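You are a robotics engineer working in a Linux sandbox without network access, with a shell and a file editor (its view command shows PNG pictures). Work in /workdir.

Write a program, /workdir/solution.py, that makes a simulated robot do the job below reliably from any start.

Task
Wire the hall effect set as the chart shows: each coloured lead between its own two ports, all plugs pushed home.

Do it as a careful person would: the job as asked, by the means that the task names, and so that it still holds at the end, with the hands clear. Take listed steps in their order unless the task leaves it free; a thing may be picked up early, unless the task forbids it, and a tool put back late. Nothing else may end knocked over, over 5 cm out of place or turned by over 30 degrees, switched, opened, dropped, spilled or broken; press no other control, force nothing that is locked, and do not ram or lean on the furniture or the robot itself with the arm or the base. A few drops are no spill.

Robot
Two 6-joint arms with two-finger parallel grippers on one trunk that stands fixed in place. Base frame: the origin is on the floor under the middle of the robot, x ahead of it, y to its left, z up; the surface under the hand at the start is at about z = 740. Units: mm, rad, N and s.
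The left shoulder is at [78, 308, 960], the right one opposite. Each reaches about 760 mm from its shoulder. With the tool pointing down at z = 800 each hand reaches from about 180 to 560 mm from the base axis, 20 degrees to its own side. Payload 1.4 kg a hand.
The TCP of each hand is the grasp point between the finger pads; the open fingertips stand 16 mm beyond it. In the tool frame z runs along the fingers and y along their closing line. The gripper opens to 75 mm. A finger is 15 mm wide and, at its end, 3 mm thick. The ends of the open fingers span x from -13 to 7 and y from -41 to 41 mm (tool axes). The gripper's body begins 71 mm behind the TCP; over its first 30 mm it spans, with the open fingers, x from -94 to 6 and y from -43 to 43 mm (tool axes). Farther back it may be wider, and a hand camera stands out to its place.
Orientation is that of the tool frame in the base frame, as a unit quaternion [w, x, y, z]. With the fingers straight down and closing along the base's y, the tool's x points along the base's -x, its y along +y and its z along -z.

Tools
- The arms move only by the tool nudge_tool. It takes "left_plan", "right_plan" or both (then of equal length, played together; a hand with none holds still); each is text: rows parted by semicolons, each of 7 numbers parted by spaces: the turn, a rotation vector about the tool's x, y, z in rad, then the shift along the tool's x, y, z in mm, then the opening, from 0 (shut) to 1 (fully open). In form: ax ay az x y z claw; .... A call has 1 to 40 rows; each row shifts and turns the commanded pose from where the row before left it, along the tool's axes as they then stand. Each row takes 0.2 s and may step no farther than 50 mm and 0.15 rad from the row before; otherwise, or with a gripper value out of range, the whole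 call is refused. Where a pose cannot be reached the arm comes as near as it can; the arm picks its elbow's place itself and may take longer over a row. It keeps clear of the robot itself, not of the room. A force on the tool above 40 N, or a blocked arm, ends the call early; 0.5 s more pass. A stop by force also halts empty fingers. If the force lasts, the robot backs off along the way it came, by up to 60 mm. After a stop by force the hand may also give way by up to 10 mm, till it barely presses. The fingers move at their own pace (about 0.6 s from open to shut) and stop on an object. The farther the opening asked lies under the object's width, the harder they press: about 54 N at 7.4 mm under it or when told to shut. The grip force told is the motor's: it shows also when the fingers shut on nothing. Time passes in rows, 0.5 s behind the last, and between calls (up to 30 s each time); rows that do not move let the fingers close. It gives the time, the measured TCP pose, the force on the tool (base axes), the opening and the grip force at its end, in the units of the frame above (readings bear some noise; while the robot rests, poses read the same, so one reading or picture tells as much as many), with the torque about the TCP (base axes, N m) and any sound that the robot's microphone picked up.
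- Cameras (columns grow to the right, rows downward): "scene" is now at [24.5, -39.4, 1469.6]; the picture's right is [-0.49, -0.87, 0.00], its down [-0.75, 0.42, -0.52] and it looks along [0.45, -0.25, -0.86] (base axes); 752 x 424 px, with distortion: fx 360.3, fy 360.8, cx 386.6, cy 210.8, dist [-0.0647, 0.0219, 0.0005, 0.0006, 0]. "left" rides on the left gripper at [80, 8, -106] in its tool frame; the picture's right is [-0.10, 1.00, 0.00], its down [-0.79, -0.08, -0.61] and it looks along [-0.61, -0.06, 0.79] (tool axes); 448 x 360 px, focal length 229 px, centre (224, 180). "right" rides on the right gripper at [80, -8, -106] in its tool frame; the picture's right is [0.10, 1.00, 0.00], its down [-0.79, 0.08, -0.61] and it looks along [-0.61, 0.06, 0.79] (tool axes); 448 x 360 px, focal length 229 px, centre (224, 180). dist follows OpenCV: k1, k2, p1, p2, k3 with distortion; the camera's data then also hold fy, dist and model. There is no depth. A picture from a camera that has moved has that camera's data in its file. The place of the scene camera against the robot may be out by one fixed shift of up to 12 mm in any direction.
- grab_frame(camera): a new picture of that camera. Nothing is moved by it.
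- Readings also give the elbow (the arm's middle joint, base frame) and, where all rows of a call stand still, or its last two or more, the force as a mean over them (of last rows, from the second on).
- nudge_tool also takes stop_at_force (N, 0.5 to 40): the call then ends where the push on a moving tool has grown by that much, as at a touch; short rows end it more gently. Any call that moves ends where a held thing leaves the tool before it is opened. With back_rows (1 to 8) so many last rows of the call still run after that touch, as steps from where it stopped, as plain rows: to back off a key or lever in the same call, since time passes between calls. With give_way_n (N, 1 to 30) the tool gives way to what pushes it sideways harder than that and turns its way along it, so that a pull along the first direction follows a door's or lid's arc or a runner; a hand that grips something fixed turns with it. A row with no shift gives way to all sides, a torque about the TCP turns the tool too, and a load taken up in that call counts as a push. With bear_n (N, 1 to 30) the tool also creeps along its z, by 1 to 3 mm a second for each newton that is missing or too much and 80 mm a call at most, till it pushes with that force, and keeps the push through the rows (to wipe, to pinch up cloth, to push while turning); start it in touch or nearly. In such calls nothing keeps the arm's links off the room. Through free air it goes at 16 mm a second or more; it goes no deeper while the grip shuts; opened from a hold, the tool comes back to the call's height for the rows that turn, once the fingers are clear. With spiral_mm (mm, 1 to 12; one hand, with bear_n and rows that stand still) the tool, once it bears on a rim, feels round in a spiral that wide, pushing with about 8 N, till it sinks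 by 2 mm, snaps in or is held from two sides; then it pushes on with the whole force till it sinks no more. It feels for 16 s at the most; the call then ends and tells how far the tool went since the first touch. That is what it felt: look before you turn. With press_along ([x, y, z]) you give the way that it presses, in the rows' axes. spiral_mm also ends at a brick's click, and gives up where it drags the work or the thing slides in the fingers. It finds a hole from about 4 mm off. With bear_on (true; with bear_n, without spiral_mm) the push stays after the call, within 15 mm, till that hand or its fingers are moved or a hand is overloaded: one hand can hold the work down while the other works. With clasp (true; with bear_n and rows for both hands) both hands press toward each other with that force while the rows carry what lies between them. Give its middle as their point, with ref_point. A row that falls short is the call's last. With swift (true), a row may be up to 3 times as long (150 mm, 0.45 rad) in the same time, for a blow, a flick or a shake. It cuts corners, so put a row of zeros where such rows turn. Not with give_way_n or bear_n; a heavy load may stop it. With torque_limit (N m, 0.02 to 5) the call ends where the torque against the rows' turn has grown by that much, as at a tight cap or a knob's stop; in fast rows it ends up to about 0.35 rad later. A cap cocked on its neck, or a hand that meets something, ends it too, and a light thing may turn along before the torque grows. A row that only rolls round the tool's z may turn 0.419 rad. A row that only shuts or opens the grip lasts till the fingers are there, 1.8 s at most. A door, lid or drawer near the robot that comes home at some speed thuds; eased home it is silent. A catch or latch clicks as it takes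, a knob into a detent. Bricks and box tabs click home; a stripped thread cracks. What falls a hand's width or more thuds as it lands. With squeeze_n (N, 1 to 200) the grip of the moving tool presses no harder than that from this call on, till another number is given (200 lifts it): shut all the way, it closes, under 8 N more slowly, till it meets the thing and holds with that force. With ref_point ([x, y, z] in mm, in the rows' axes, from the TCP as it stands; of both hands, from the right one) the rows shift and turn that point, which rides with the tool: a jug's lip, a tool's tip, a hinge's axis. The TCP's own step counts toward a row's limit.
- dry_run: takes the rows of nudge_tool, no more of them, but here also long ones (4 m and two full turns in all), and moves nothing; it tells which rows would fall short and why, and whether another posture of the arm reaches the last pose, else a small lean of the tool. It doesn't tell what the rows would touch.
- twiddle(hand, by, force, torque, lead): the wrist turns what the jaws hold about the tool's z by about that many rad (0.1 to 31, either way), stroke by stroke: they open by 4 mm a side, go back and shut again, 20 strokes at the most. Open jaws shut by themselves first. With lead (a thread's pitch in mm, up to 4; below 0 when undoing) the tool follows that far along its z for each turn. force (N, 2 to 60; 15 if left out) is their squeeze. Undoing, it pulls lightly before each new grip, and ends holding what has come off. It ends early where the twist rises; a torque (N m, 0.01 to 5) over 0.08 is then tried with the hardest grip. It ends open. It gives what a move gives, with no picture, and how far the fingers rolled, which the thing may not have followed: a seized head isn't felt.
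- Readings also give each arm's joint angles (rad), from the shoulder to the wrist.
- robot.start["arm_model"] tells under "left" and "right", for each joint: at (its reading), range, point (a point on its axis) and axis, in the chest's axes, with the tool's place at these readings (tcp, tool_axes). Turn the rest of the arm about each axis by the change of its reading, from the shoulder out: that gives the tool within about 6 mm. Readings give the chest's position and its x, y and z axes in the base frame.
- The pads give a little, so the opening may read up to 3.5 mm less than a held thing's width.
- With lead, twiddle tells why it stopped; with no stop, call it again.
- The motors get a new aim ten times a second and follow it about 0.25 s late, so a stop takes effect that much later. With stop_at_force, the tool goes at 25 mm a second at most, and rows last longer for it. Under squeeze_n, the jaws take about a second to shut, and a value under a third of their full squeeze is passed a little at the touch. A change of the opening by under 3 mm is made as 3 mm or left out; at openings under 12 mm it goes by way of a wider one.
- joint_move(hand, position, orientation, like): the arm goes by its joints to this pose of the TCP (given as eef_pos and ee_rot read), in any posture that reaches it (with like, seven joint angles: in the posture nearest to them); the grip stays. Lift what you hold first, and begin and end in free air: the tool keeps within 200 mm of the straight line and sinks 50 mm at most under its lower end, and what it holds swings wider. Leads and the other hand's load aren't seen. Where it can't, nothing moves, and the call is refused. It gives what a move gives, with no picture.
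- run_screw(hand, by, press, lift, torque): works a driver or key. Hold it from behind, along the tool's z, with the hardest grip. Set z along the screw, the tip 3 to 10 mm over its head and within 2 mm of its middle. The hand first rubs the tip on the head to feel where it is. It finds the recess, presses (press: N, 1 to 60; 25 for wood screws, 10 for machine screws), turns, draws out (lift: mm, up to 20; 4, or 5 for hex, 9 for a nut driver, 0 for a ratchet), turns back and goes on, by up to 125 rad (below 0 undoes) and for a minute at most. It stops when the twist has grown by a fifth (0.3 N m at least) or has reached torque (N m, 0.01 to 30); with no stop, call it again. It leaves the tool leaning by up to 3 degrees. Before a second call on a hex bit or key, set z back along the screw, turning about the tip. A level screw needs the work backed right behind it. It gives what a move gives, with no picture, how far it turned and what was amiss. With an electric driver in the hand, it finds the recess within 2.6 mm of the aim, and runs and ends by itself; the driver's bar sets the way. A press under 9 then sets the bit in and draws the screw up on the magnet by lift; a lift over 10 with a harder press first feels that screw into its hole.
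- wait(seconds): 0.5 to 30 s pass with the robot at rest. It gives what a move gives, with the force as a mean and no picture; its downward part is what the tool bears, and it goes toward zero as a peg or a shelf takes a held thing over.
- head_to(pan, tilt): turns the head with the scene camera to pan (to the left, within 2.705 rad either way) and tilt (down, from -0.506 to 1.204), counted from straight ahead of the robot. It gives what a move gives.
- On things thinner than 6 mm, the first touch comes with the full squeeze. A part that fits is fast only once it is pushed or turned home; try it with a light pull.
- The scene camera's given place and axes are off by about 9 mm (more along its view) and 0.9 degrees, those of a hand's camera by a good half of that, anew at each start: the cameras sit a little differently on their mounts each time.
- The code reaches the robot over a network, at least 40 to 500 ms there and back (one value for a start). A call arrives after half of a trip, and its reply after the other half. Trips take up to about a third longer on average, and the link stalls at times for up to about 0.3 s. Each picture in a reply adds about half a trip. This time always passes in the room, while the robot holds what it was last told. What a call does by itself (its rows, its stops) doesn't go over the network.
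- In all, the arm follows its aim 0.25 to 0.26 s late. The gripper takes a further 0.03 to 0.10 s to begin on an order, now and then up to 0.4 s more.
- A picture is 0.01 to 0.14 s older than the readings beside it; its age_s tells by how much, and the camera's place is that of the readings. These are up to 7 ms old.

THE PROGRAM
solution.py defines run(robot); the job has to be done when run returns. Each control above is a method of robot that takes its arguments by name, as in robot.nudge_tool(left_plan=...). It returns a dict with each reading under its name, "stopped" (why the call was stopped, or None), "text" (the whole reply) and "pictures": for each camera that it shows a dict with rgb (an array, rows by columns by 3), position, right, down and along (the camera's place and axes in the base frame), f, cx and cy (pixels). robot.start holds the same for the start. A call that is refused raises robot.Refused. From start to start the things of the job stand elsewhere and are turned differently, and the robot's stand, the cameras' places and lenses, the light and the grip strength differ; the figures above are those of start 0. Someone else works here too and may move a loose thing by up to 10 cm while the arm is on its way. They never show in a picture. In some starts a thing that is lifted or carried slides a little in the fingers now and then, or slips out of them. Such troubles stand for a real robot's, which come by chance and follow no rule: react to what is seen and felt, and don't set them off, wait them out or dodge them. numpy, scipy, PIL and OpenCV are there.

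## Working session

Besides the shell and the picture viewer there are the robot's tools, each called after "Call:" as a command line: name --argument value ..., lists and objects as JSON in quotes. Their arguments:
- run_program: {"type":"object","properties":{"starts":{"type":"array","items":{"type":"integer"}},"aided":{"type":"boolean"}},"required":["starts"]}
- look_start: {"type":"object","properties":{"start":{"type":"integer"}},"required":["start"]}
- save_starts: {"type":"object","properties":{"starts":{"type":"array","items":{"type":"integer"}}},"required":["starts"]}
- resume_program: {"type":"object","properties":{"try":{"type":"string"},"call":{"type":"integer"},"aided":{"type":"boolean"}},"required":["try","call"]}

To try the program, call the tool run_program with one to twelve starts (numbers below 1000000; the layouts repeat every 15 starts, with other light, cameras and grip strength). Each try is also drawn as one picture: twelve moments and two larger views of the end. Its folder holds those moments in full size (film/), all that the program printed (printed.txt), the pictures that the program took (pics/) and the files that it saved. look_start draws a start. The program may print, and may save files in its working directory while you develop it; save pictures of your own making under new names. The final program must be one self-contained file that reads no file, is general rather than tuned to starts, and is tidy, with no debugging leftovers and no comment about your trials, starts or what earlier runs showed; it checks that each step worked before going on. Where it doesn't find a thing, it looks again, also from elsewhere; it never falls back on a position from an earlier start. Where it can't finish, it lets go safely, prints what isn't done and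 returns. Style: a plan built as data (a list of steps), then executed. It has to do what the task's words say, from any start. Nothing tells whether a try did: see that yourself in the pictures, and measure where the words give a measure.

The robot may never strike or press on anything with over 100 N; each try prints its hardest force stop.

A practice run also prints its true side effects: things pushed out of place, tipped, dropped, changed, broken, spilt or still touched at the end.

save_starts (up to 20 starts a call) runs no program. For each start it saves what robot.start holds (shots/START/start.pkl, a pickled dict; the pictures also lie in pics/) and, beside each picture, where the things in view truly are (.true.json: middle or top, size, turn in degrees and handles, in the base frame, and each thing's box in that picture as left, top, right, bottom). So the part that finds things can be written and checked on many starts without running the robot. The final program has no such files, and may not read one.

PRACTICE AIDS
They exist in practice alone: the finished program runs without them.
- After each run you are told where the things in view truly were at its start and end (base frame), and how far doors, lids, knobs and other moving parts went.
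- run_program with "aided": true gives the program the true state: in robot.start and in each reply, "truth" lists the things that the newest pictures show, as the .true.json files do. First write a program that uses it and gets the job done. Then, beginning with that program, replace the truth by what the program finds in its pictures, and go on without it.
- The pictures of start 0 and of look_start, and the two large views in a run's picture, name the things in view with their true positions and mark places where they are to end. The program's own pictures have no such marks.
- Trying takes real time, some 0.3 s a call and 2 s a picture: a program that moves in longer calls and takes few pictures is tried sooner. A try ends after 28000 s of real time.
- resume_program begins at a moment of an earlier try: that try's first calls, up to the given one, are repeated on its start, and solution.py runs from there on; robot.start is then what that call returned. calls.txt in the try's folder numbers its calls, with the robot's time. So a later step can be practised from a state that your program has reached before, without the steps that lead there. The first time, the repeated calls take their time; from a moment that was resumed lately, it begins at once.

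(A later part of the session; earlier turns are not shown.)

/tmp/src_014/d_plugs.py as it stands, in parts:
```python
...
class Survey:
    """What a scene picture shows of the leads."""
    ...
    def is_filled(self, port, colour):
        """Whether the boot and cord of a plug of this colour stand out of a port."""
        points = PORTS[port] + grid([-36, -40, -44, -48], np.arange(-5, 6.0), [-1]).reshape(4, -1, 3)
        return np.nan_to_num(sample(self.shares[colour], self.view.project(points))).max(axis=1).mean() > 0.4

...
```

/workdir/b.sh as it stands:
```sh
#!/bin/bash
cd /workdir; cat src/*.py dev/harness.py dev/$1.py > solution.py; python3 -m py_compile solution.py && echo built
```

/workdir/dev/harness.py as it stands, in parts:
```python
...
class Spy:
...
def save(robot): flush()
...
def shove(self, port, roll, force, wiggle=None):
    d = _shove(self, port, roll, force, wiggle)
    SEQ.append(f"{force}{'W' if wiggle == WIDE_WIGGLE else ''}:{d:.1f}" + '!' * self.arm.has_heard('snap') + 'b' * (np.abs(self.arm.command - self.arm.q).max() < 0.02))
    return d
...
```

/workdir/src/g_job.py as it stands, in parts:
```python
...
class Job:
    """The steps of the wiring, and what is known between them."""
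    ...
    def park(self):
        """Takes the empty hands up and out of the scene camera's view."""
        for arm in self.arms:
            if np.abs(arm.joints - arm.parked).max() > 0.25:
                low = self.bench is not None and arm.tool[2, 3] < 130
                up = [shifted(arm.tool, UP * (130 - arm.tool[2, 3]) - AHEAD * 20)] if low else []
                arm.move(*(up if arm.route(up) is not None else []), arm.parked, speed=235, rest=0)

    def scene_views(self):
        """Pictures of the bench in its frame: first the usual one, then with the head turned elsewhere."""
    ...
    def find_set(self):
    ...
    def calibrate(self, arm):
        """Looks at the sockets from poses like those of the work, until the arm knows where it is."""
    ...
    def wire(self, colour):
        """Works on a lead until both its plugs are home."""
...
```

```bash
cd /workdir && cat src/g_job.py
```

```text
# ---------------------------------------------------------------- the job

HEAD_TILT = 0.92
CARRY_HEIGHT = 75.0           # of the fingertips over the table
SEATING_FORCES = (14, 17, 20, 22, 24, 26)
WIGGLE, WIDE_WIGGLE = (0.028, 0.028), (0.1, 0.03)      # rad, up and down and to the sides
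PIN_DROOP = 1.0               # mm
GIVE = 0.33                   # mm by which the readings run ahead of the pin for each newton
SAG = 0.0009                  # rad by which the pin dips for each newton
HELD_WIDTHS = (8.0, 11.6)


class Job:
    """The steps of the wiring, and what is known between them."""

    def __init__(self, robot):
        self.robot = robot
        self.arms = [Arm(robot, side) for side in ("left", "right")]
        self.arms[0].other, self.arms[1].other = self.arms[::-1]
        self.bench = self.chart = self.head = self.seen = None
        self.arm = self.colour = self.held = None     # the arm at work, its plug's colour and pose in the tool frame
        self.pan = 0.0
        self.filled = {}          # the colour in each port that has its plug
        self.unseated = set()     # ports whose plug has not snapped in
        self.freed = set()        # leads that were lifted clear of the others
        self.mishaps = []         # where grips have failed

    def open_ports(self, colour=None):
        return [port for port in (self.chart[colour] if colour else range(len(PORTS))) if port not in self.filled]

    # looking at the bench

    def park(self):
        """Takes the empty hands up and out of the scene camera's view."""
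        for arm in self.arms:
            if np.abs(arm.joints - arm.parked).max() > 0.25:
                low = self.bench is not None and arm.tool[2, 3] < 130
                up = [shifted(arm.tool, UP * (130 - arm.tool[2, 3]) - AHEAD * 20)] if low else []
                arm.move(*(up if arm.route(up) is not None else []), arm.parked, speed=235, rest=0)

    def scene_views(self):
        """Pictures of the bench in its frame: first the usual one, then with the head turned elsewhere."""
        self.park()
        for pan, tilt in ((0, 0), (0.3, 0.05), (-0.3, 0.05), (0, -0.15), (0, 0.2)):
            wanted = [self.pan + pan, HEAD_TILT + tilt]
            if self.head != wanted:
                self.robot.head_to(pan=wanted[0], tilt=wanted[1])
                self.head = wanted
            view = View(self.robot.grab_frame(camera="scene")["pictures"]["scene"])
            bench, fit = find_bench(view, self.bench)
            if fit > (0.8 if self.bench is None else 0.6):
                yield view.moved(inverse(bench) @ view.frame), bench

    def find_set(self):
        for view, bench in self.scene_views():
            self.chart = read_chart(view)
            if self.chart:
                self.bench, self.pan = bench, math.atan2(bench[1, 3], bench[0, 3])
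                for arm in self.arms:
                    arm.calibration.bench = bench
                return
        raise Trouble("the three boxes and their chart are not seen clearly")

    def calibrate(self, arm):
        """Looks at the sockets from poses like those of the work, until the arm knows where it is."""
        self.park()
        arm.calibration.errors[BENCH] = arm.other.calibration.errors[BENCH]
        out, good, way_in = arm.outward, 0, UP * 60
        for number in range(12):
            back, inner = max(-170, 365 - arm.bench[0, 3]), out * 20 - arm.bench[1, 3]
            x, y, z, yaw, tilt, roll, opening = [
                (back, out * 156, 110, 0, 0.8, 0, 75), (back + 30, inner + out * 40, 80, -out * 0.3, 0.7, 0, 75),
                (back, inner, 65, out * 0.5, 0.45, 0, 24), (-80, inner + out * 20, 65, 0, 0.5, out * 0.4, 12),
                (-80, out * 270, 65, 0, 0.55, 0, 24), (back, out * 300, 65, -out * 0.6, 0.45, 0, 24)][number % 6]
            tool = pose([x, y, z], turn([-roll, 0, 0]) @ hand_rotation(yaw, tilt))
            if number >= 6 and good >= 4:
                return
            if (good or z > 70) and arm.can_move(shifted(tool, way_in), tool):
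                arm.opening = opening
                arm.move(shifted(tool, way_in), tool)
                arm.look(self.open_ports())
                good, way_in = good + (len(arm.sockets) >= 3), UP * 0
        if good < 3:
            raise Trouble(f"the {arm.side} hand's camera does not find the sockets")

    def survey(self, colour):
        """A survey and the loose plugs of a colour in it; looks from elsewhere where none is seen."""
        for view, _ in self.scene_views():
            survey = Survey(view)
            plugs = survey.plugs(colour)[:len(self.open_ports(colour))]
            if plugs:
                return survey, plugs
        raise Trouble(f"no loose {colour} plug is seen")

    # choosing

    def grips(self, plugs, survey):
        """All ways to take one of the plugs, the best first."""
        found = []
        for plug, arm, backward in itertools.product(plugs, self.arms, (False, True)):
            for tilt in TILTS:
                grip = Grip(arm, plug, tilt, backward)
                if grip.is_possible(self.filled):
                    grip.risk = copy.copy(grip).avoid(survey.view, survey.shares, 3.0)
                    failed = sum(np.linalg.norm(place - plug.position) < 20 for place in self.mishaps)
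                    grip.cost += grip.risk + 5 * failed + 8 * max(0.7 - plug.score, 0)
                    found.append(grip)
        return sorted(found, key=lambda grip: grip.cost)

    def deliveries(self, grips, ports):
        """Pairs of a grip and a port that its arm can take the plug to, the best first."""
        found = []
        for grip, port in itertools.product(grips, ports):
            reach = None if grip.backward else roll_for(grip.arm, grip.held(), port)
            if reach:
                found.append((grip.cost + reach[1] + np.linalg.norm(PORTS[port] - grip.plug.position) / 150, grip, port))
        return [(grip, port) for _, grip, port in sorted(found, key=lambda option: option[0])]

    def places(self, survey, colour, port, allowed):
        """Free places, the best first, from which an arm could take a plug to a port."""
        distance = np.mean([arm.bench[0, 3] for arm in self.arms])
        options = grid(np.arange(max(365 - distance, MAT_FRONT + 70), -104, 15.0), np.arange(-360, 361, 15.0), [0, -0.45, 0.45])
        points = np.c_[options[:, :2], [SLEEVE_RADIUS] * len(options)]
        ahead = yaw_rotations(options[:, 2])[:, :, 0]
        costs = (sum(survey.crowding(colour, points + ahead * along) * weight for along, weight in ((-22, 10), (-6, 22), (12, 10)))
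                 + np.linalg.norm(points - PORTS[port], axis=1) / 200 + np.abs(options[:, 2])
                 + np.maximum(395 - distance - options[:, 0], 0) / 40 + np.maximum(options[:, 0] + 135, 0) / 30)
        takers = [(arm, tilt) for arm in self.arms for tilt in (0.5, 0.6)
                  if roll_for(arm, Grip(arm, Plug(colour, points[0], 0), tilt).held(), port)]
        for k in np.argsort(costs):
            place = Plug(colour, points[k], options[k, 2])
            if allowed(place) and any(Grip(arm, Plug(colour, points[k] - LEFT * arm.outward * 30 + AHEAD * 10, place.yaw), tilt)
                                      .is_possible(self.filled) for arm, tilt in takers):
                yield place

    def setting_down(self, grip, place):
        """The grip as it stands when it has laid its plug at a place; None if the arm cannot do that."""
        moved = copy.copy(grip)
        moved.plug, moved.aside, moved.opening = place, 0.0, 20.0
        return moved if moved.is_possible(self.filled) else None

    def plan_lift(self, grip, ports, survey):
        """Actions that lift a lead clear by one plug, lay the other where it can be taken, and deliver or set down the first."""
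        colour, arm = grip.plug.colour, grip.arm
        port = next((port for _, port in self.deliveries([grip], ports)), None)
        if port is None:
            port, other = sorted(ports, key=lambda p: -arm.outward * PORTS[p, 1])
            downs = (self.setting_down(grip, place) for place in self.places(survey, colour, port, lambda p: self.setting_down(grip, p)))
            ends = [(down.plug.position, (self.set_down, down)) for down in itertools.islice(downs, 0, 30, 6)]
        else:
            other = next(p for p in ports if p != port)
            ends = [(PORTS[port], (self.insert, port))]
        for end, last in ends:
            def allowed(place):
                offset = apply(inverse(place.frame), end)
                return (abs(offset[1]) > 70 and np.linalg.norm(offset) < 280
                        and all(arm.solve(tool) is not None for tool in laying_path(grip, place, end)))
            for tail in itertools.islice(self.places(survey, colour, other, allowed), 0, 40, 4):
                path = laying_path(grip, tail, end)
                if arm.can_move(*path):
                    return [(self.pick, grip), (self.lift_out, path), last]
        return None

    def plan_shift(self, grip, ports, survey):
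        """Actions that set a plug down where it can be taken to its port."""
        colour = grip.plug.colour
        anchors = [PORTS[port] for port in self.chart[colour] if port in self.filled]

        def allowed(place):
            return (all(np.linalg.norm(place.position - anchor) < 330 for anchor in anchors)
                    and np.linalg.norm(place.position - grip.plug.position) > 25 and self.setting_down(grip, place))
        place = next(self.places(survey, colour, ports[0], allowed), None)
        return place and [(self.pick, grip), (self.set_down, self.setting_down(grip, place))]

    def next_actions(self, colour):
        """What to do next for a lead, as a list of actions with their arguments."""
        ports = self.open_ports(colour)
        survey, plugs = self.survey(colour)
        self.seen = survey
        grips = self.grips(plugs, survey)
        direct = self.deliveries(grips, ports)
        clean = [(grip, port) for grip, port in direct if grip.risk < 5]
        if len(ports) == 2:
            both = [(a, p) for a, p in clean if any(b.plug is not a.plug and q != p for b, q in clean)]
            far = any(np.linalg.norm(PORTS[port] - grip.plug.position) > 260 for grip, port in both[:1])
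            tangled = colour not in self.freed and (far or survey.touches(colour, set(self.filled.values())))
            choices = [] if tangled else both or (clean if colour in self.freed else [])
        else:
            choices = direct
        for grip, port in choices[:6]:
            if grip.arm.can_move(grip.tool(120), grip.tool()):
                return [(self.pick, grip), (self.insert, port)]
        served = {id(grip) for grip, _ in direct}
        for grip in sorted(grips, key=lambda grip: grip.cost - 2 * (id(grip) in served))[:8]:
            actions = grip.arm.can_move(grip.tool(120), grip.tool()) and (
                len(ports) == 2 and self.plan_lift(grip, ports, survey) or self.plan_shift(grip, ports, survey))
            if actions:
                return actions
        raise Trouble(f"no hand can take a {colour} plug")

    # handling a plug

    def pick(self, grip):
        """Takes a lying plug: looks at it from above, sets the fingertips on the table beside it, and closes."""
        arm, colour, expected = grip.arm, grip.plug.colour, grip.plug
        self.arm, self.colour = arm, colour
        self.mishaps.append(expected.position)
        arm.opening = 25.0
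        arm.move(grip.tool(120), grip.tool(50))
        view, hidden = arm.look(self.open_ports())
        shares = table_shares(view, 61, hidden)
        x, y, _ = expected.position
        near = [plug for plug in find_plugs(view, shares[colour], colour, table_area(x - 45, x + 45, y - 45, y + 45), 4)
                if plug.score > 0.55 and abs(wrap(plug.yaw - expected.yaw)) < 0.6]
        if not near:
            raise Trouble(f"the {expected} is not there")
        grip.plug = min(near, key=lambda plug: np.linalg.norm(plug.position - expected.position))
        grip.avoid(view, shares, 2.0)
        if not grip.is_possible(self.filled):
            raise Trouble(f"the {grip.plug} cannot be taken as it lies")
        arm.opening = grip.opening
        arm.move(shifted(grip.tool(32), -heading(grip.plug.yaw + math.pi * grip.backward) * 3), grip.tool(15), speed=120)
        self.touch_table(arm, grip)
        touch, self.held = (arm.q, arm.taken_up), grip.held(arm.tool)
        arm.grip(0)
        if not HELD_WIDTHS[0] < arm.width < HELD_WIDTHS[1]:
            width = arm.width
            arm.grip(grip.opening)
            raise Trouble(f"the fingers closed to {width} mm on the {grip.plug}")
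        arm.learn_table(*touch)
        self.measure(arm)
        arm.move(shifted(arm.tool, UP * 22), speed=100, rest=0)
        self.mishaps.pop()

    def touch_table(self, arm, grip):
        arm.move(grip.tool(2), speed=50, rest=0)
        arm.press([grip.tool()], -UP, 2.5, FINGER_TIP * [1, 0, 1])

    def measure(self, arm):
        arm.look(self.open_ports(), empty=False)

    def check_held(self, arm):
        if arm.width < HELD_WIDTHS[0] - 4:
            raise Trouble(f"the {self.colour} plug has left the fingers")

    def lift_out(self, path):
        """Lifts the held lead until it hangs free, then lays it down along a path."""
        arm = self.arm
        arm.move(*raising_path(arm, arm.tool), path[0], speed=170, rest=4)
        self.check_held(arm)
        arm.move(*path[1:], speed=150, rest=0)
        self.freed.add(self.colour)

    def carry(self, arm, tool):
        """Waypoints that carry the held plug over the other leads to above a pose."""
        here = arm.tool
        up = shifted(here, UP * (CARRY_HEIGHT - here[2, 3]) + (tool[:3, 3] - here[:3, 3]) * [0.15, 0.15, 0])
        return [up] if here[2, 3] < CARRY_HEIGHT and arm.solve(up) is not None else []

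    def set_down(self, grip):
        """Lays the held plug on the table and lets go of it."""
        arm = self.arm
        arm.move(*self.carry(arm, grip.tool()), grip.tool(CARRY_HEIGHT - 15), grip.tool(14), speed=170)
        self.check_held(arm)
        self.touch_table(arm, grip)
        arm.grip(grip.opening)
        arm.move(grip.tool(35), speed=120, rest=0)

    def insert(self, port):
        """Brings the held plug's pin to a port, feels for the hole and pushes the plug home."""
        arm = self.arm
        reach = roll_for(arm, self.held, port)
        if not reach:
            raise Trouble(f"the {arm.side} arm does not reach port {PORT_NAMES[port]}")
        roll = reach[0]
        before = shifted(aimed(self.held, port, roll, -55), UP * 22)
        arm.move(*self.carry(arm, before), before, aimed(self.held, port, roll, -27), speed=190)
        self.check_held(arm)
        self.measure(arm)
        offsets = grid(*[np.arange(-8, 8.1, 0.5)] * 2)
        belief = (1 + np.sum(((offsets - [0, PIN_DROOP]) / [1.3, 2.0]) ** 2, axis=1) / 4) ** -3
        for attempt in range(7):
            chance = cv2.GaussianBlur(belief.reshape(33, 33), (0, 0), 3.0, borderType=cv2.BORDER_CONSTANT)
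            shift = offsets[chance.argmax()]
            if attempt:
                arm.move(aimed(self.held, port, roll, -26, shift), speed=100, rest=0)
            arm.move(aimed(self.held, port, roll, -8, shift), speed=70)
            arm.move(aimed(self.held, port, roll, 3, shift), speed=45, rest=0)
            touched = apply(arm.tool @ self.held, PIN) - PORTS[port]
            if self.sinks_in(port, roll):
                self.filled[port] = self.colour
                self.push_home(port, roll)
                return
            self.check_held(arm)
            belief *= 1 - 0.9 / (1 + np.exp((np.linalg.norm(offsets - touched[1:], axis=1) - 2.0) / 0.4))
        arm.move(aimed(self.held, port, roll, -30), speed=100, rest=0)
        raise Trouble(f"the {self.colour} plug does not go into port {PORT_NAMES[port]}")

    def shove(self, port, roll, force, wiggle=None):
        """Pushes the held plug toward a port, perhaps wiggling it; gives how deep its pin then is."""
        arm, pin = self.arm, apply(self.held, PIN)
        leans = [(0, 0), *(wiggle * heading(angle)[:2] for angle in np.arange(9) * math.pi / 4), (0, 0)] if wiggle else [(0, 0)]
        depth, *shift = apply(arm.tool, pin) - PORTS[port]
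        try:
            arm.press([aimed(self.held, port, roll, depth + 3, shift, (pitch - SAG * force, yaw)) for pitch, yaw in leans], AHEAD, force, pin)
        except Trouble:
            force = 3
        return apply(arm.tool, pin)[0] - GIVE * force

    def sinks_in(self, port, roll):
        """Whether the pin gives way to a push, as it does in the hole and not on the box's front."""
        self.arm.sounds.clear()
        first = self.shove(port, roll, 3)
        depth = self.shove(port, roll, 11)
        if 0.4 < depth - first < 2.5 and depth < 8:
            depth = self.shove(port, roll, 13, WIDE_WIGGLE)
        if depth - first > 2.5 or depth > 8 or self.arm.has_heard("snap"):
            return True
        self.arm.relax()
        return False

    def push_home(self, port, roll):
        """Pushes harder and harder until the plug snaps in, with a new grip between tries; then lets go."""
        arm = self.arm
        for force in SEATING_FORCES * 3:
            if arm.has_heard("snap"):
                break
            self.shove(port, roll, force, WIGGLE)
            if force == SEATING_FORCES[-1] and not arm.has_heard("snap"):
                arm.relax()
                arm.grip(16.0)
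                arm.move(shifted(arm.tool, -AHEAD * 12), shifted(arm.tool, -AHEAD * 2), speed=50)
                arm.grip(0)
        (self.unseated.discard if arm.has_heard("snap") else self.unseated.add)(port)
        arm.relax()
        self.let_go(arm, roll)

    def let_go(self, arm, roll):
        arm.grip(23.0)
        arm.move(shifted(arm.tool, turn([roll, 0, 0]) @ [-14, 0, 32]), speed=100, rest=0)

    def recover(self):
        """Sets down what a hand still holds, and opens the hands."""
        arm = self.arm
        if arm and arm.opening == 0 and arm.width > HELD_WIDTHS[0] - 4:
            tilt = math.acos(np.clip(-self.held[2, 2], -1, 1))
            grip = Grip(arm, Plug(self.colour, arm.tool[:3, 3], 0.0), tilt, backward=self.held[0, 0] > 0)
            try:
                self.set_down(self.plan_shift(grip, self.open_ports(self.colour), self.seen)[1][1])
            except (Trouble, TypeError):
                pass
        if arm and arm.opening == 0:
            arm.grip(22.0)

    # the steps of the plan

    def wire(self, colour):
        """Works on a lead until both its plugs are home."""
        for _ in range(8):
            if not self.open_ports(colour):
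                return
            try:
                for action, argument in self.next_actions(colour):
                    action(argument)
            except Trouble as trouble:
                print(f"{colour} lead: {trouble}")
                self.recover()

    def order(self):
        """The colours in the order of work: those whose plugs lie nearest to the boxes, and would be covered, come first."""
        survey = Survey(next(self.scene_views())[0])
        return sorted(COLOURS, key=lambda colour: -min([plug.position[0] for plug in survey.plugs(colour)[:2]], default=-500))
```

```bash
cd /workdir && sed -i "s/'b' \* (np.abs(self.arm.command - self.arm.q).max() < 0.02))/'b' * bool(np.abs(self.arm.command - self.arm.q).max() < 0.02))/; s/'!' \* self.arm.has_heard('snap')/'!' * bool(self.arm.has_heard('snap'))/" dev/harness.py && cat > dev/m1.py <<'EOF'
import traceback
def run(robot):
    robot = Spy(robot); tb = ''
    try:
        job = Job(robot); job.find_set()
        for a in job.arms: job.calibrate(a)
        order = job.order(); print(order)
        for c in order + order: job.wire(c)
        job.park(); s = Survey(next(job.scene_views())[0])
        end = f'FILLED {len(job.filled)} seen {sum(s.is_filled(p, c) for p, c in job.filled.items())} unseated {job.unseated}'
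    except Exception as e:
        print(traceback.format_exc()); end = 'CRASH ' + repr(e)[:150]
    finally: save(robot)
    for _ in range(30): print(' ' * 90)
    print(end)
EOF
./b.sh m1; cat src/e_arm.py src/f_plan.py
```

```text
built


# ---------------------------------------------------------------- the arms

JOINTS = [0, 1, 3, 4, 5, 6]                                            # places of the real joints in the readings
STIFFNESS = np.array([80e3, 80e3, 80e3, 10e3, 10e3, 10e3])             # N mm / rad
FRICTION_LAG = np.array([0.007, 0.026, 0.019, 0.026, 0.018, 0.016])    # rad, first guess of what a joint trails by
JOINT_TOLERANCE = np.array([0.0008, 0.001, 0.001, 0.002, 0.002, 0.006])
JOINT_MARGIN = np.array([0.1, 0.1, 0.1, 0.14, 0.14, 0.16])
STRAIGHT_ELBOW = 0.62                                                  # rad, the elbow is kept more bent than this
FULL_OPENING = 75.0
OFFSET, GAIN, PLAY, LOCAL, MOUNT, BENCH = (slice(k, k + 6) for k in range(0, 36, 6))
ERROR_SPREAD = np.r_[[0.025, 0.04, 0.04, 0.06, 0.06, 0.06], [0.025] * 6, [0.0015] * 6,
                     [0.002, 0.0015, 0.0015, 0.003, 0.003, 0.003], [4, 4, 4, 0.007, 0.007, 0.007], [22, 18, 3, 0.001, 0.001, 0.018]]


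class Trouble(Exception):
    """A step did not work out; the message says what was seen or felt."""


class Chain:
    """Kinematics of one arm in the base frame."""

    def __init__(self, model, chest):
        self.axes = np.array([unit(model["axis"][j]) for j in JOINTS])
        self.points = np.array([model["point"][j] for j in JOINTS]) + chest
        self.zero = np.array([model["at"][j] for j in JOINTS])
        u, _, vt = np.linalg.svd(np.array(model["tool_axes"]).T)
        self.tool = pose(np.array(model["tcp"]) + chest, u @ vt)
        self.low, self.high = np.array([model["range"][j] for j in JOINTS]).T

    def frames(self, q):
        """Tool pose, joint axes and points on them."""
        rotation, shift = np.eye(3), np.zeros(3)
        axes, points = np.empty((6, 3)), np.empty((6, 3))
        for j in range(6):
            axes[j], points[j] = rotation @ self.axes[j], rotation @ self.points[j] + shift
            rotation = rotation @ turn(self.axes[j] * (q[j] - self.zero[j]))
            shift = points[j] - rotation @ self.points[j]
        return pose(shift, rotation) @ self.tool, axes, points

    def forward(self, q):
        return self.frames(q)[0]

    def jacobian(self, q):
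        tool, axes, points = self.frames(q)
        return tool, np.vstack([np.cross(axes, tool[:3, 3] - points).T, axes.T])

    def solve(self, target, q):
        """Joint angles for a pose, in the posture of q; None where they would come near a limit."""
        q = np.array(q, float)
        for _ in range(18):
            tool, jacobian = self.jacobian(q)
            step = np.linalg.lstsq(jacobian, difference(target, tool), rcond=None)[0]
            size = np.abs(step).max()
            q += step * min(1.0, 0.5 / max(size, 1e-9))
            q[2] = max(q[2], STRAIGHT_ELBOW)
            if size < 1e-4:
                return q if np.all((q > self.low + JOINT_MARGIN) & (q < self.high - JOINT_MARGIN)) else None
        return None


class Calibration:
    """A Kalman filter over what makes an arm's readings differ from where it is on the bench.

    Each joint has an offset, a gain error, some play, and a local error that fades as the arm travels.
    """

    def __init__(self, chain, camera, middle):
        self.chain, self.camera, self.middle = chain, camera, middle
        self.bench = np.eye(4)
        self.errors = np.zeros(len(ERROR_SPREAD))
        self.errors[PLAY] = 0.002
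        self.doubt = np.diag(ERROR_SPREAD ** 2)

    def joints(self, errors, q, taken_up):
        return q + errors[OFFSET] + errors[LOCAL] + errors[GAIN] * (q - self.middle) - errors[PLAY] * taken_up

    def reading(self, joints, taken_up):
        errors = self.errors
        return (joints - errors[OFFSET] - errors[LOCAL] + errors[GAIN] * self.middle + errors[PLAY] * taken_up) / (1 + errors[GAIN])

    def bench_pose(self, errors):
        return self.bench @ small_pose(errors[BENCH])

    def tool(self, errors, q, taken_up):
        return inverse(self.bench_pose(errors)) @ self.chain.forward(self.joints(errors, q, taken_up))

    def mount(self, errors):
        return self.camera @ small_pose(errors[MOUNT])

    def travel(self, angle):
        kept = np.ones(len(self.errors))
        kept[LOCAL] = math.exp(-angle / 0.5)
        self.errors = self.errors * kept
        self.doubt = self.doubt * np.outer(kept, kept) + np.diag(ERROR_SPREAD ** 2 * (1 - kept ** 2))

    def spread(self, measure):
        """Standard deviations of a function of the errors."""
        root = np.linalg.cholesky(self.doubt)
        value = measure(self.errors)
        return np.linalg.norm([(measure(self.errors + 0.01 * column) - value) * 100 for column in root.T], axis=0)

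    def learn(self, misfit, limit=5.0):
        """Takes in a measurement, given as its misfit in standard deviations, unless it is too far from all that is known."""
        root = np.linalg.cholesky(self.doubt)
        fit = least_squares(lambda z: np.r_[z, misfit(self.errors + root @ z)], np.zeros(len(root)), method="lm", max_nfev=400)
        count = len(fit.fun) - len(root)
        if 2 * fit.cost > limit ** 2 + 2 * count:
            return False
        self.errors = self.errors + root @ fit.x
        self.doubt = root @ np.linalg.inv(fit.jac.T @ fit.jac) @ root.T
        return True


class Arm:
    """One arm, steered in the bench frame, with its errors and its friction made up for joint by joint."""

    def __init__(self, robot, side):
        self.robot, self.side, self.outward = robot, side, 1 if side == "left" else -1
        self.chain = Chain(robot.start["arm_model"][side], np.round(robot.start["chest position"]))
        self.read(robot.start)
        self.command, self.opening = self.q.copy(), FULL_OPENING
        self.lag = {1: FRICTION_LAG.copy(), -1: -FRICTION_LAG}
        self.sounds, self.sockets, self.other = [], {}, None
        self.middle = self.chain.solve(pose([430, self.outward * 170, 800], hand_rotation(0, 0.5)), [0.3, 0.4, 1.9, 0.4, 1.6, 0])
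        self.parked = self.chain.solve(pose([230, self.outward * 480, 980], hand_rotation(self.outward * 0.6, 0)), self.middle)
        camera = inverse(self.chain.forward(self.q)) @ camera_pose(robot.start["pictures"][side])
        self.calibration = Calibration(self.chain, camera, self.middle)

    # where the arm is

    def read(self, reply):
        """Takes in the readings; the tool's pose is read more finely than the joints, so it refines them."""
        self.reply = reply
        q = np.array(reply[self.side + "_joint angles"])[JOINTS]
        tool, jacobian = self.chain.jacobian(q)
        read = pose(reply[self.side + "_eef_pos"], from_quaternion(reply[self.side + "_ee_rot"]))
        weights = np.array([10, 10, 10, 1000, 1000, 1000.0])
        rows = np.vstack([jacobian * weights[:, None], np.eye(6) * 1200])
        self.q = q + np.linalg.lstsq(rows, np.r_[difference(read, tool) * weights, np.zeros(6)], rcond=None)[0]
        self.width = reply[self.side + "_grip_width"]

    @property
    def taken_up(self):
        """To which side each joint's play is taken up."""
        return np.clip((self.command - self.q) / FRICTION_LAG * 2, -1, 1)

    @property
    def joints(self):
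        return self.calibration.joints(self.calibration.errors, self.q, self.taken_up)

    @property
    def tool(self):
        return self.calibration.tool(self.calibration.errors, self.q, self.taken_up)

    @property
    def mount(self):
        return self.calibration.mount(self.calibration.errors)

    @property
    def bench(self):
        return self.calibration.bench_pose(self.calibration.errors)

    def solve(self, tool, near=None):
        return self.chain.solve(self.bench @ tool, self.middle if near is None else near)

    # commands

    def rows(self, commands, longest=1.0):
        """Rows of nudge_tool that lead the commanded pose through these joint angles."""
        rows, last = [], self.chain.forward(self.command)
        for command in commands:
            start, goal = last, self.chain.forward(command)
            step = difference(goal, start) / longest
            count = max(1, math.ceil(max(np.linalg.norm(step[:3]) / 48, np.linalg.norm(step[3:]) / 0.145)))
            for k in range(1, count + 1):
                following = between(start, goal, k / count)
                local = inverse(last) @ following
                numbers = [*turn_vector(local[:3, :3]), *local[:3, 3], self.opening / FULL_OPENING]
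                rows.append(" ".join(f"{n:.6f}" for n in numbers))
                last = following
        return rows

    def play(self, commands):
        """Runs the commands; where the robot cuts them short, takes up its command anew and raises Trouble."""
        commands = [np.clip(c, self.chain.low + 0.005, self.chain.high - 0.005) for c in commands]
        rows, before = self.rows(commands), self.q
        for first in range(0, len(rows), 40):
            self.read(self.robot.nudge_tool(**{self.side + "_plan": ";".join(rows[first:first + 40])}))
            lines = self.reply["text"].splitlines()
            self.sounds += [line for line in lines if line.startswith("heard")]
            amiss = self.reply["stopped"] or next((line for line in lines if "out of reach" in line), None)
            if amiss:
                self.hold_here()
                raise Trouble(f"{self.side} arm: {amiss}")
        self.command = commands[-1]
        self.calibration.travel(np.linalg.norm(self.q - before))

    def has_heard(self, word):
        return any(word in sound for sound in self.sounds)

    def hold_here(self):
        """Makes the pose where the arm is its commanded pose; the robot does the same to the other arm."""
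        tool = self.chain.forward(self.q)
        self.command = self.q.copy()
        try:
            self.read(self.robot.joint_move(hand=self.side, position=[float(v) for v in tool[:3, 3]],
                                            orientation=to_quaternion(tool[:3, :3]),
                                            like=self.reply[self.side + "_joint angles"]))
        except self.robot.Refused as refusal:
            print(f"{self.side} arm: {refusal}")
        self.other.read(self.reply)
        self.other.command = self.other.q.copy()

    def lead(self, path):
        """Commands that make the joints follow a path, each ahead of it by its lag, and the way each joint goes last."""
        commands, command, expected, ways = [], self.command.copy(), self.joints, np.zeros(6, int)
        for joints in path:
            moving = np.abs(joints - expected) > JOINT_TOLERANCE
            ways = np.where(moving, np.sign(joints - expected), ways)
            command = np.where(moving, self.command_for(joints, ways), command)
            expected = np.where(moving, joints, expected)
            commands.append(command)
        return commands, ways

    def command_for(self, joints, ways):
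        return self.calibration.reading(joints, ways) + np.where(ways > 0, self.lag[1], self.lag[-1]) * np.abs(ways)

    def follow(self, path, rest=1):
        """Follows a path of joint angles; where it comes to rest, the joints' lags are learnt anew."""
        before = self.q
        commands, ways = self.lead(path)
        self.play(commands + commands[-1:] * rest)
        if rest:
            for way in (1, -1):
                seen = way * np.clip(way * (self.command - self.q), 0.3 * FRICTION_LAG, 2 * FRICTION_LAG)
                moved = (ways == way) & (way * (self.q - before) > 0.004) & (way * (path[-1] - path[len(path) // 2]) >= 0)
                self.lag[way] = np.where(moved, 0.4 * self.lag[way] + 0.6 * seen, self.lag[way])

    def route(self, waypoints, start=None):
        """Joint angles along straight lines through waypoints (poses or joint angles); None if one is out of reach."""
        path = [self.joints if start is None else start]
        for waypoint in waypoints:
            first, last = path[-1], waypoint if waypoint.ndim == 1 else self.solve(waypoint)
            if last is None:
                return None
            ends = self.chain.forward(first), self.chain.forward(last)
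            count = math.ceil(np.linalg.norm(difference(*ends)[:3]) / 70)
            for share in np.arange(1, count) / max(count, 1):
                plain = first + (last - first) * share
                straight = self.chain.solve(pose(between(*ends, share)[:3, 3], self.chain.forward(plain)[:3, :3]), plain)
                path.append(plain if straight is None or np.abs(straight - plain).max() > 0.6 else straight)
            path.append(last)

    def timed(self, path, speed):
        """A path cut into rows, eased in and out; speed is the top speed in mm a second."""
        tools = [self.chain.forward(joints) for joints in path]
        steps = [difference(b, a) for a, b in zip(tools, tools[1:])]
        lengths = np.r_[0, np.cumsum([max(np.linalg.norm(s[:3]), 330 * np.linalg.norm(s[3:]), 1e-6) for s in steps])]
        count = math.ceil(lengths[-1] / (speed * 0.2)) + 2
        pace = np.minimum(np.minimum(np.arange(1, count + 1) / 2, np.arange(count, 0, -1) / 3), 1)
        along = np.cumsum(pace) / pace.sum() * lengths[-1]
        return np.stack([np.interp(along, lengths, angles) for angles in np.transpose(path)], axis=1)

    def move(self, *waypoints, speed=220.0, rest=1):
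        path = self.route(waypoints)
        if path is None:
            raise Trouble(f"{self.side} arm cannot reach {np.round(waypoints[-1][:3, 3])}")
        self.follow(self.timed(path, speed), rest)

    def can_move(self, *waypoints):
        """Whether the waypoints are in reach, with the arm clear of the robot itself."""
        path = self.route(waypoints)
        if path is None:
            return False
        readings = [self.calibration.reading(joints, 0) for joints in path[1::-(-len(path) // 30)]] + [self.calibration.reading(path[-1], 0)]
        return "fall short" not in self.robot.dry_run(**{self.side + "_plan": ";".join(self.rows(readings, 20))})["text"]

    def press(self, tools, way, force, point):
        """Goes through poses against a contact at a point of the tool, pushing with force N along way."""
        way, joints, ways, commands = self.bench[:3, :3] @ way, self.joints, self.taken_up, []
        for tool in tools:
            last, joints = joints, self.solve(tool, joints)
            if joints is None:
                raise Trouble(f"{self.side} arm is at the end of its reach")
            frame, jacobian = self.chain.jacobian(joints)
            motion = np.linalg.solve(jacobian, np.r_[way, 0, 0, 0]) + (joints - last if commands else 0)
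            ways = np.where(np.abs(motion) > 2e-4, np.sign(motion), ways)
            load = jacobian.T @ np.r_[way, np.cross(frame[:3, :3] @ point, way)] * force / STIFFNESS
            commands.append(self.command_for(joints, ways) + load)
        self.play(commands * 2 if len(commands) == 1 else commands)

    def relax(self):
        """Eases off any push."""
        self.play([self.command + (self.q - self.command) * share for share in (0.4, 0.75, 1.0)])

    def grip(self, opening):
        self.opening = opening
        self.play([self.command] * 2)

    def learn_table(self, q, taken_up):
        """Refines the calibration by readings at which the fingertips stood on the table."""
        self.calibration.learn(lambda errors: apply(self.calibration.tool(errors, q, taken_up), FINGER_TIP * [1, 0, 1])[2:] / 1.2, 3.0)

    # looking

    def look(self, open_ports, empty=True):
        """A picture of the hand's camera in the bench frame; the sockets and fingertips in it refine the calibration."""
        calibration, q, taken_up = self.calibration, self.q, self.taken_up
        view = View(self.robot.grab_frame(camera=self.side)["pictures"][self.side], self.mount)

        def camera(errors):
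            return calibration.tool(errors, q, taken_up) @ calibration.mount(errors)

        if empty:
            spread = calibration.spread(lambda errors: view.moved(calibration.mount(errors)).project(FINGER_TIP)).max()
            tips = find_fingertips(view, self.width, int(min(4 + 3 * spread, 22)))
            points = np.array([on_finger(FINGER_TIP, self.width, way) for way in tips])
            if tips:
                calibration.learn(lambda errors: (view.moved(calibration.mount(errors)).project(points) - list(tips.values())).ravel() / 0.7)
        hidden = hand_mask(view.moved(self.mount), self.width)
        view = view.moved(camera(calibration.errors))
        ahead = view.frame[:3, 3] * [0, 1, 0] + UP * PORT_HEIGHT
        doubt = 0.015 + 3.5 * calibration.spread(lambda errors: unit(apply(inverse(camera(errors)), ahead))).max()
        steps = int(calibration.spread(lambda errors: camera(errors)[:1, 3])[0] / 7)
        self.sockets = max((find_sockets(view.moved(shifted(view.frame, AHEAD * 17 * step)), hidden, open_ports, doubt)
                            for step in sorted(range(-steps, steps + 1), key=abs)), key=len)
        ports, pixels = list(self.sockets), list(self.sockets.values())
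        enough = len(ports) >= (1 if doubt < 0.06 else 2 if doubt < 0.12 else 4) and (doubt < 0.12 or len(set(ON_STAGE[ports])) == 2)
        if not (enough and calibration.learn(lambda errors: (view.moved(camera(errors)).project(PORTS[ports]) - pixels).ravel() / 0.6)):
            self.sockets = {}
        return view.moved(camera(calibration.errors)), hidden


# ---------------------------------------------------------------- choosing grips and places

BEST_TILT, TILTS = 0.5, (0.5, 0.6, 0.4, 0.7, 0.3)
PIN = AHEAD * PIN_TIP
NEAREST_CAMERA = 196.0        # mm ahead of the trunk's axis that a low hand's camera has to stay


def hand_is_clear(tool, opening, filled):
    """Whether the hand keeps off the boxes and off the plugs in the filled ports."""
    shares = np.linspace(0, 1, 6)[:, None, None]
    edges = [np.vstack([FINGER_END[:4], FINGER_ROOT[:4]]), np.vstack([FINGER_END[[6, 7, 4, 5]], FINGER_ROOT[[7, 5, 6, 4]]])]
    finger = (edges[0] * shares + edges[1] * (1 - shares)).reshape(-1, 3)
    camera = grid([62, 98], [-24, 24], [-122, -90])
    x, y, z = apply(tool, np.vstack([on_finger(finger, opening, 1), on_finger(finger, opening, -1), PALM, camera])).T
    boxes = (x > -4) & (np.abs(y) < ROW_END + 4) & (z < BOX_HEIGHT + 4 + 45 * ((np.abs(y) < 25) & (x > 25)))
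    plugs = [(np.abs(y - PORTS[port, 1]) < 9) & (x > -75) & (z < PORT_HEIGHT + 9) for port in filled]
    return not (boxes.any() or np.any(plugs))


class Grip:
    """A way for an arm to take a lying plug: from behind it, or backward, with the hand over its pin."""

    def __init__(self, arm, plug, tilt, backward=False):
        self.arm, self.plug, self.tilt, self.backward = arm, plug, tilt, backward
        self.along = 5.0 if backward else -11.0 - 15 * max(BEST_TILT - tilt, 0)
        self.aside, self.opening = 0.0, 22.0
        self.cost = 6 * abs(tilt - BEST_TILT) + 1.5 * backward

    def tool(self, raised=0.0):
        """The tool's pose with the fingertips so far over the table."""
        rotation = hand_rotation(self.plug.yaw + math.pi * self.backward, self.tilt)
        x, y, _ = apply(self.plug.frame, [self.along, self.aside, 0])
        return pose([x, y, raised - (rotation @ FINGER_TIP)[2]], rotation)

    def held(self, tool=None):
        """The plug's pose in the tool frame once the fingers, standing on the table, have closed on it."""
        tool = self.tool() if tool is None else shifted(tool, -UP * apply(tool, FINGER_TIP * [1, 0, 1])[2])
        lying = inverse(tool) @ self.plug.frame
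        axis, side = unit(lying[:3, 0] * [1, 0, 1]), LEFT * np.sign(lying[1, 1])
        return pose(lying[:3, 3] * [1, 0, 1], np.array([axis, side, np.cross(axis, side)]).T)

    def is_possible(self, filled):
        arm = self.arm
        if not hand_is_clear(self.tool(), self.opening, filled):
            return False
        joints = [arm.solve(self.tool(raised)) for raised in (-4, 60)]
        if any(q is None for q in joints):
            return False
        self.cost += 3 * max(1.0 - joints[0][2], 0) + 0.5 * abs(joints[0][5])
        return apply(arm.chain.forward(arm.calibration.reading(joints[0], 0)), arm.mount[:3, 3])[0] > NEAREST_CAMERA

    def avoid(self, view, shares, slop):
        """Shifts and narrows the grip away from cords beside the plug; gives the risk that remains."""
        alongs, asides = np.arange(-34, 35.0), np.arange(-22, 23.0)
        around = clutter(view, shares, self.plug, grid(alongs, asides, [-3.0]).reshape(len(alongs), len(asides), 3))
        options = []
        for shift in (0, -3, -6, 3, 7) if self.backward else (0, -3, -6):
            forward = (alongs - self.along - shift) * (-1 if self.backward else 1)
            under = np.clip(np.minimum(forward + 2, 12 - forward) / slop + 1, 0, 1)
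            risks, gaps = [], []
            for way in (1, -1):
                swept = [(np.max(around * under[:, None] * (way * asides > 6.5) * np.clip((gap + 2 - way * asides) / slop + 1, 0, 1)) * 10
                          + 6 * math.exp((SLEEVE_RADIUS - gap) / 1.7) + 0.02 * gap, gap) for gap in (8.0, 9.0, 10.5, 12.5)]
                risks.append(min(swept)[0])
                gaps.append(min(swept)[1])
            options.append((sum(risks) + 0.1 * abs(shift), shift, gaps))
        risk, shift, (left, right) = min(options)
        self.along, self.aside, self.opening = self.along + shift, (left - right) / 2, left + right
        across = around[alongs > -14][:, np.abs(asides) < 3].mean(axis=1).max()
        return risk + 3 * across


def aimed(held, port, roll, depth, shift=(0.0, 0.0), lean=(0.0, 0.0)):
    """The tool's pose with the held plug's pin so deep in a port, the hand rolled about the pin and leant about its tip."""
    return pose(PORTS[port] + [depth, *shift], turn([0, *lean]) @ turn([roll, 0, 0])) @ pose(-PIN) @ inverse(held)


def roll_for(arm, held, port):
    """The roll toward its own side with which an arm reaches a port at ease, and its cost; None if it cannot."""
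    options = []
    for roll in (0.0, 0.2, 0.4, 0.55):
        joints = arm.solve(aimed(held, port, -arm.outward * roll, 22))
        if joints is not None and joints[2] > 0.75:
            options.append((4 * roll + 12 * max(1.1 - joints[2], 0), -arm.outward * roll))
    return min(options)[::-1] if options else None


def laying_path(grip, tail, toward):
    """Tool poses that let the hanging plug down at tail and lay its cord behind it, bending toward a point."""
    arm = grip.arm
    side = math.copysign(1, apply(inverse(tail.frame), toward)[1])
    shoulder = apply(inverse(arm.bench), arm.chain.points[0])
    poses = []
    for height, back, aside, tilt in ((465, 0, 0, 1.2), (420, 0, 0, 1.2), (385, 40, 0, 1.1), (325, 105, 0, 1.0),
                                      (255, 130, 35, 0.8), (175, 100, 90, 0.65)):
        point = apply(tail.frame, [24 - back, side * aside, height - SLEEVE_RADIUS])
        yaw = math.atan2(*(point - shoulder)[1::-1]) * min(height / 420, 1)
        poses.append(pose(point + heading(yaw) * (-45 if grip.backward else 32), hand_rotation(yaw, tilt)))
    return poses


def raising_path(arm, tool):
    """Tool poses that lift a lead straight up from where its plug was taken, as far as the arm reaches."""
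    shoulder = apply(inverse(arm.bench), arm.chain.points[0])
    place = tool[:3, 3] * [1, 1, 0]
    yaw = math.atan2(*(place - shoulder)[1::-1])
    poses = [pose(place + UP * height, hand_rotation(yaw, tilt)) for height, tilt in ((200, 0.7), (340, 0.95), (465, 1.2))]
    return [p for p in poses if arm.solve(p) is not None]
```

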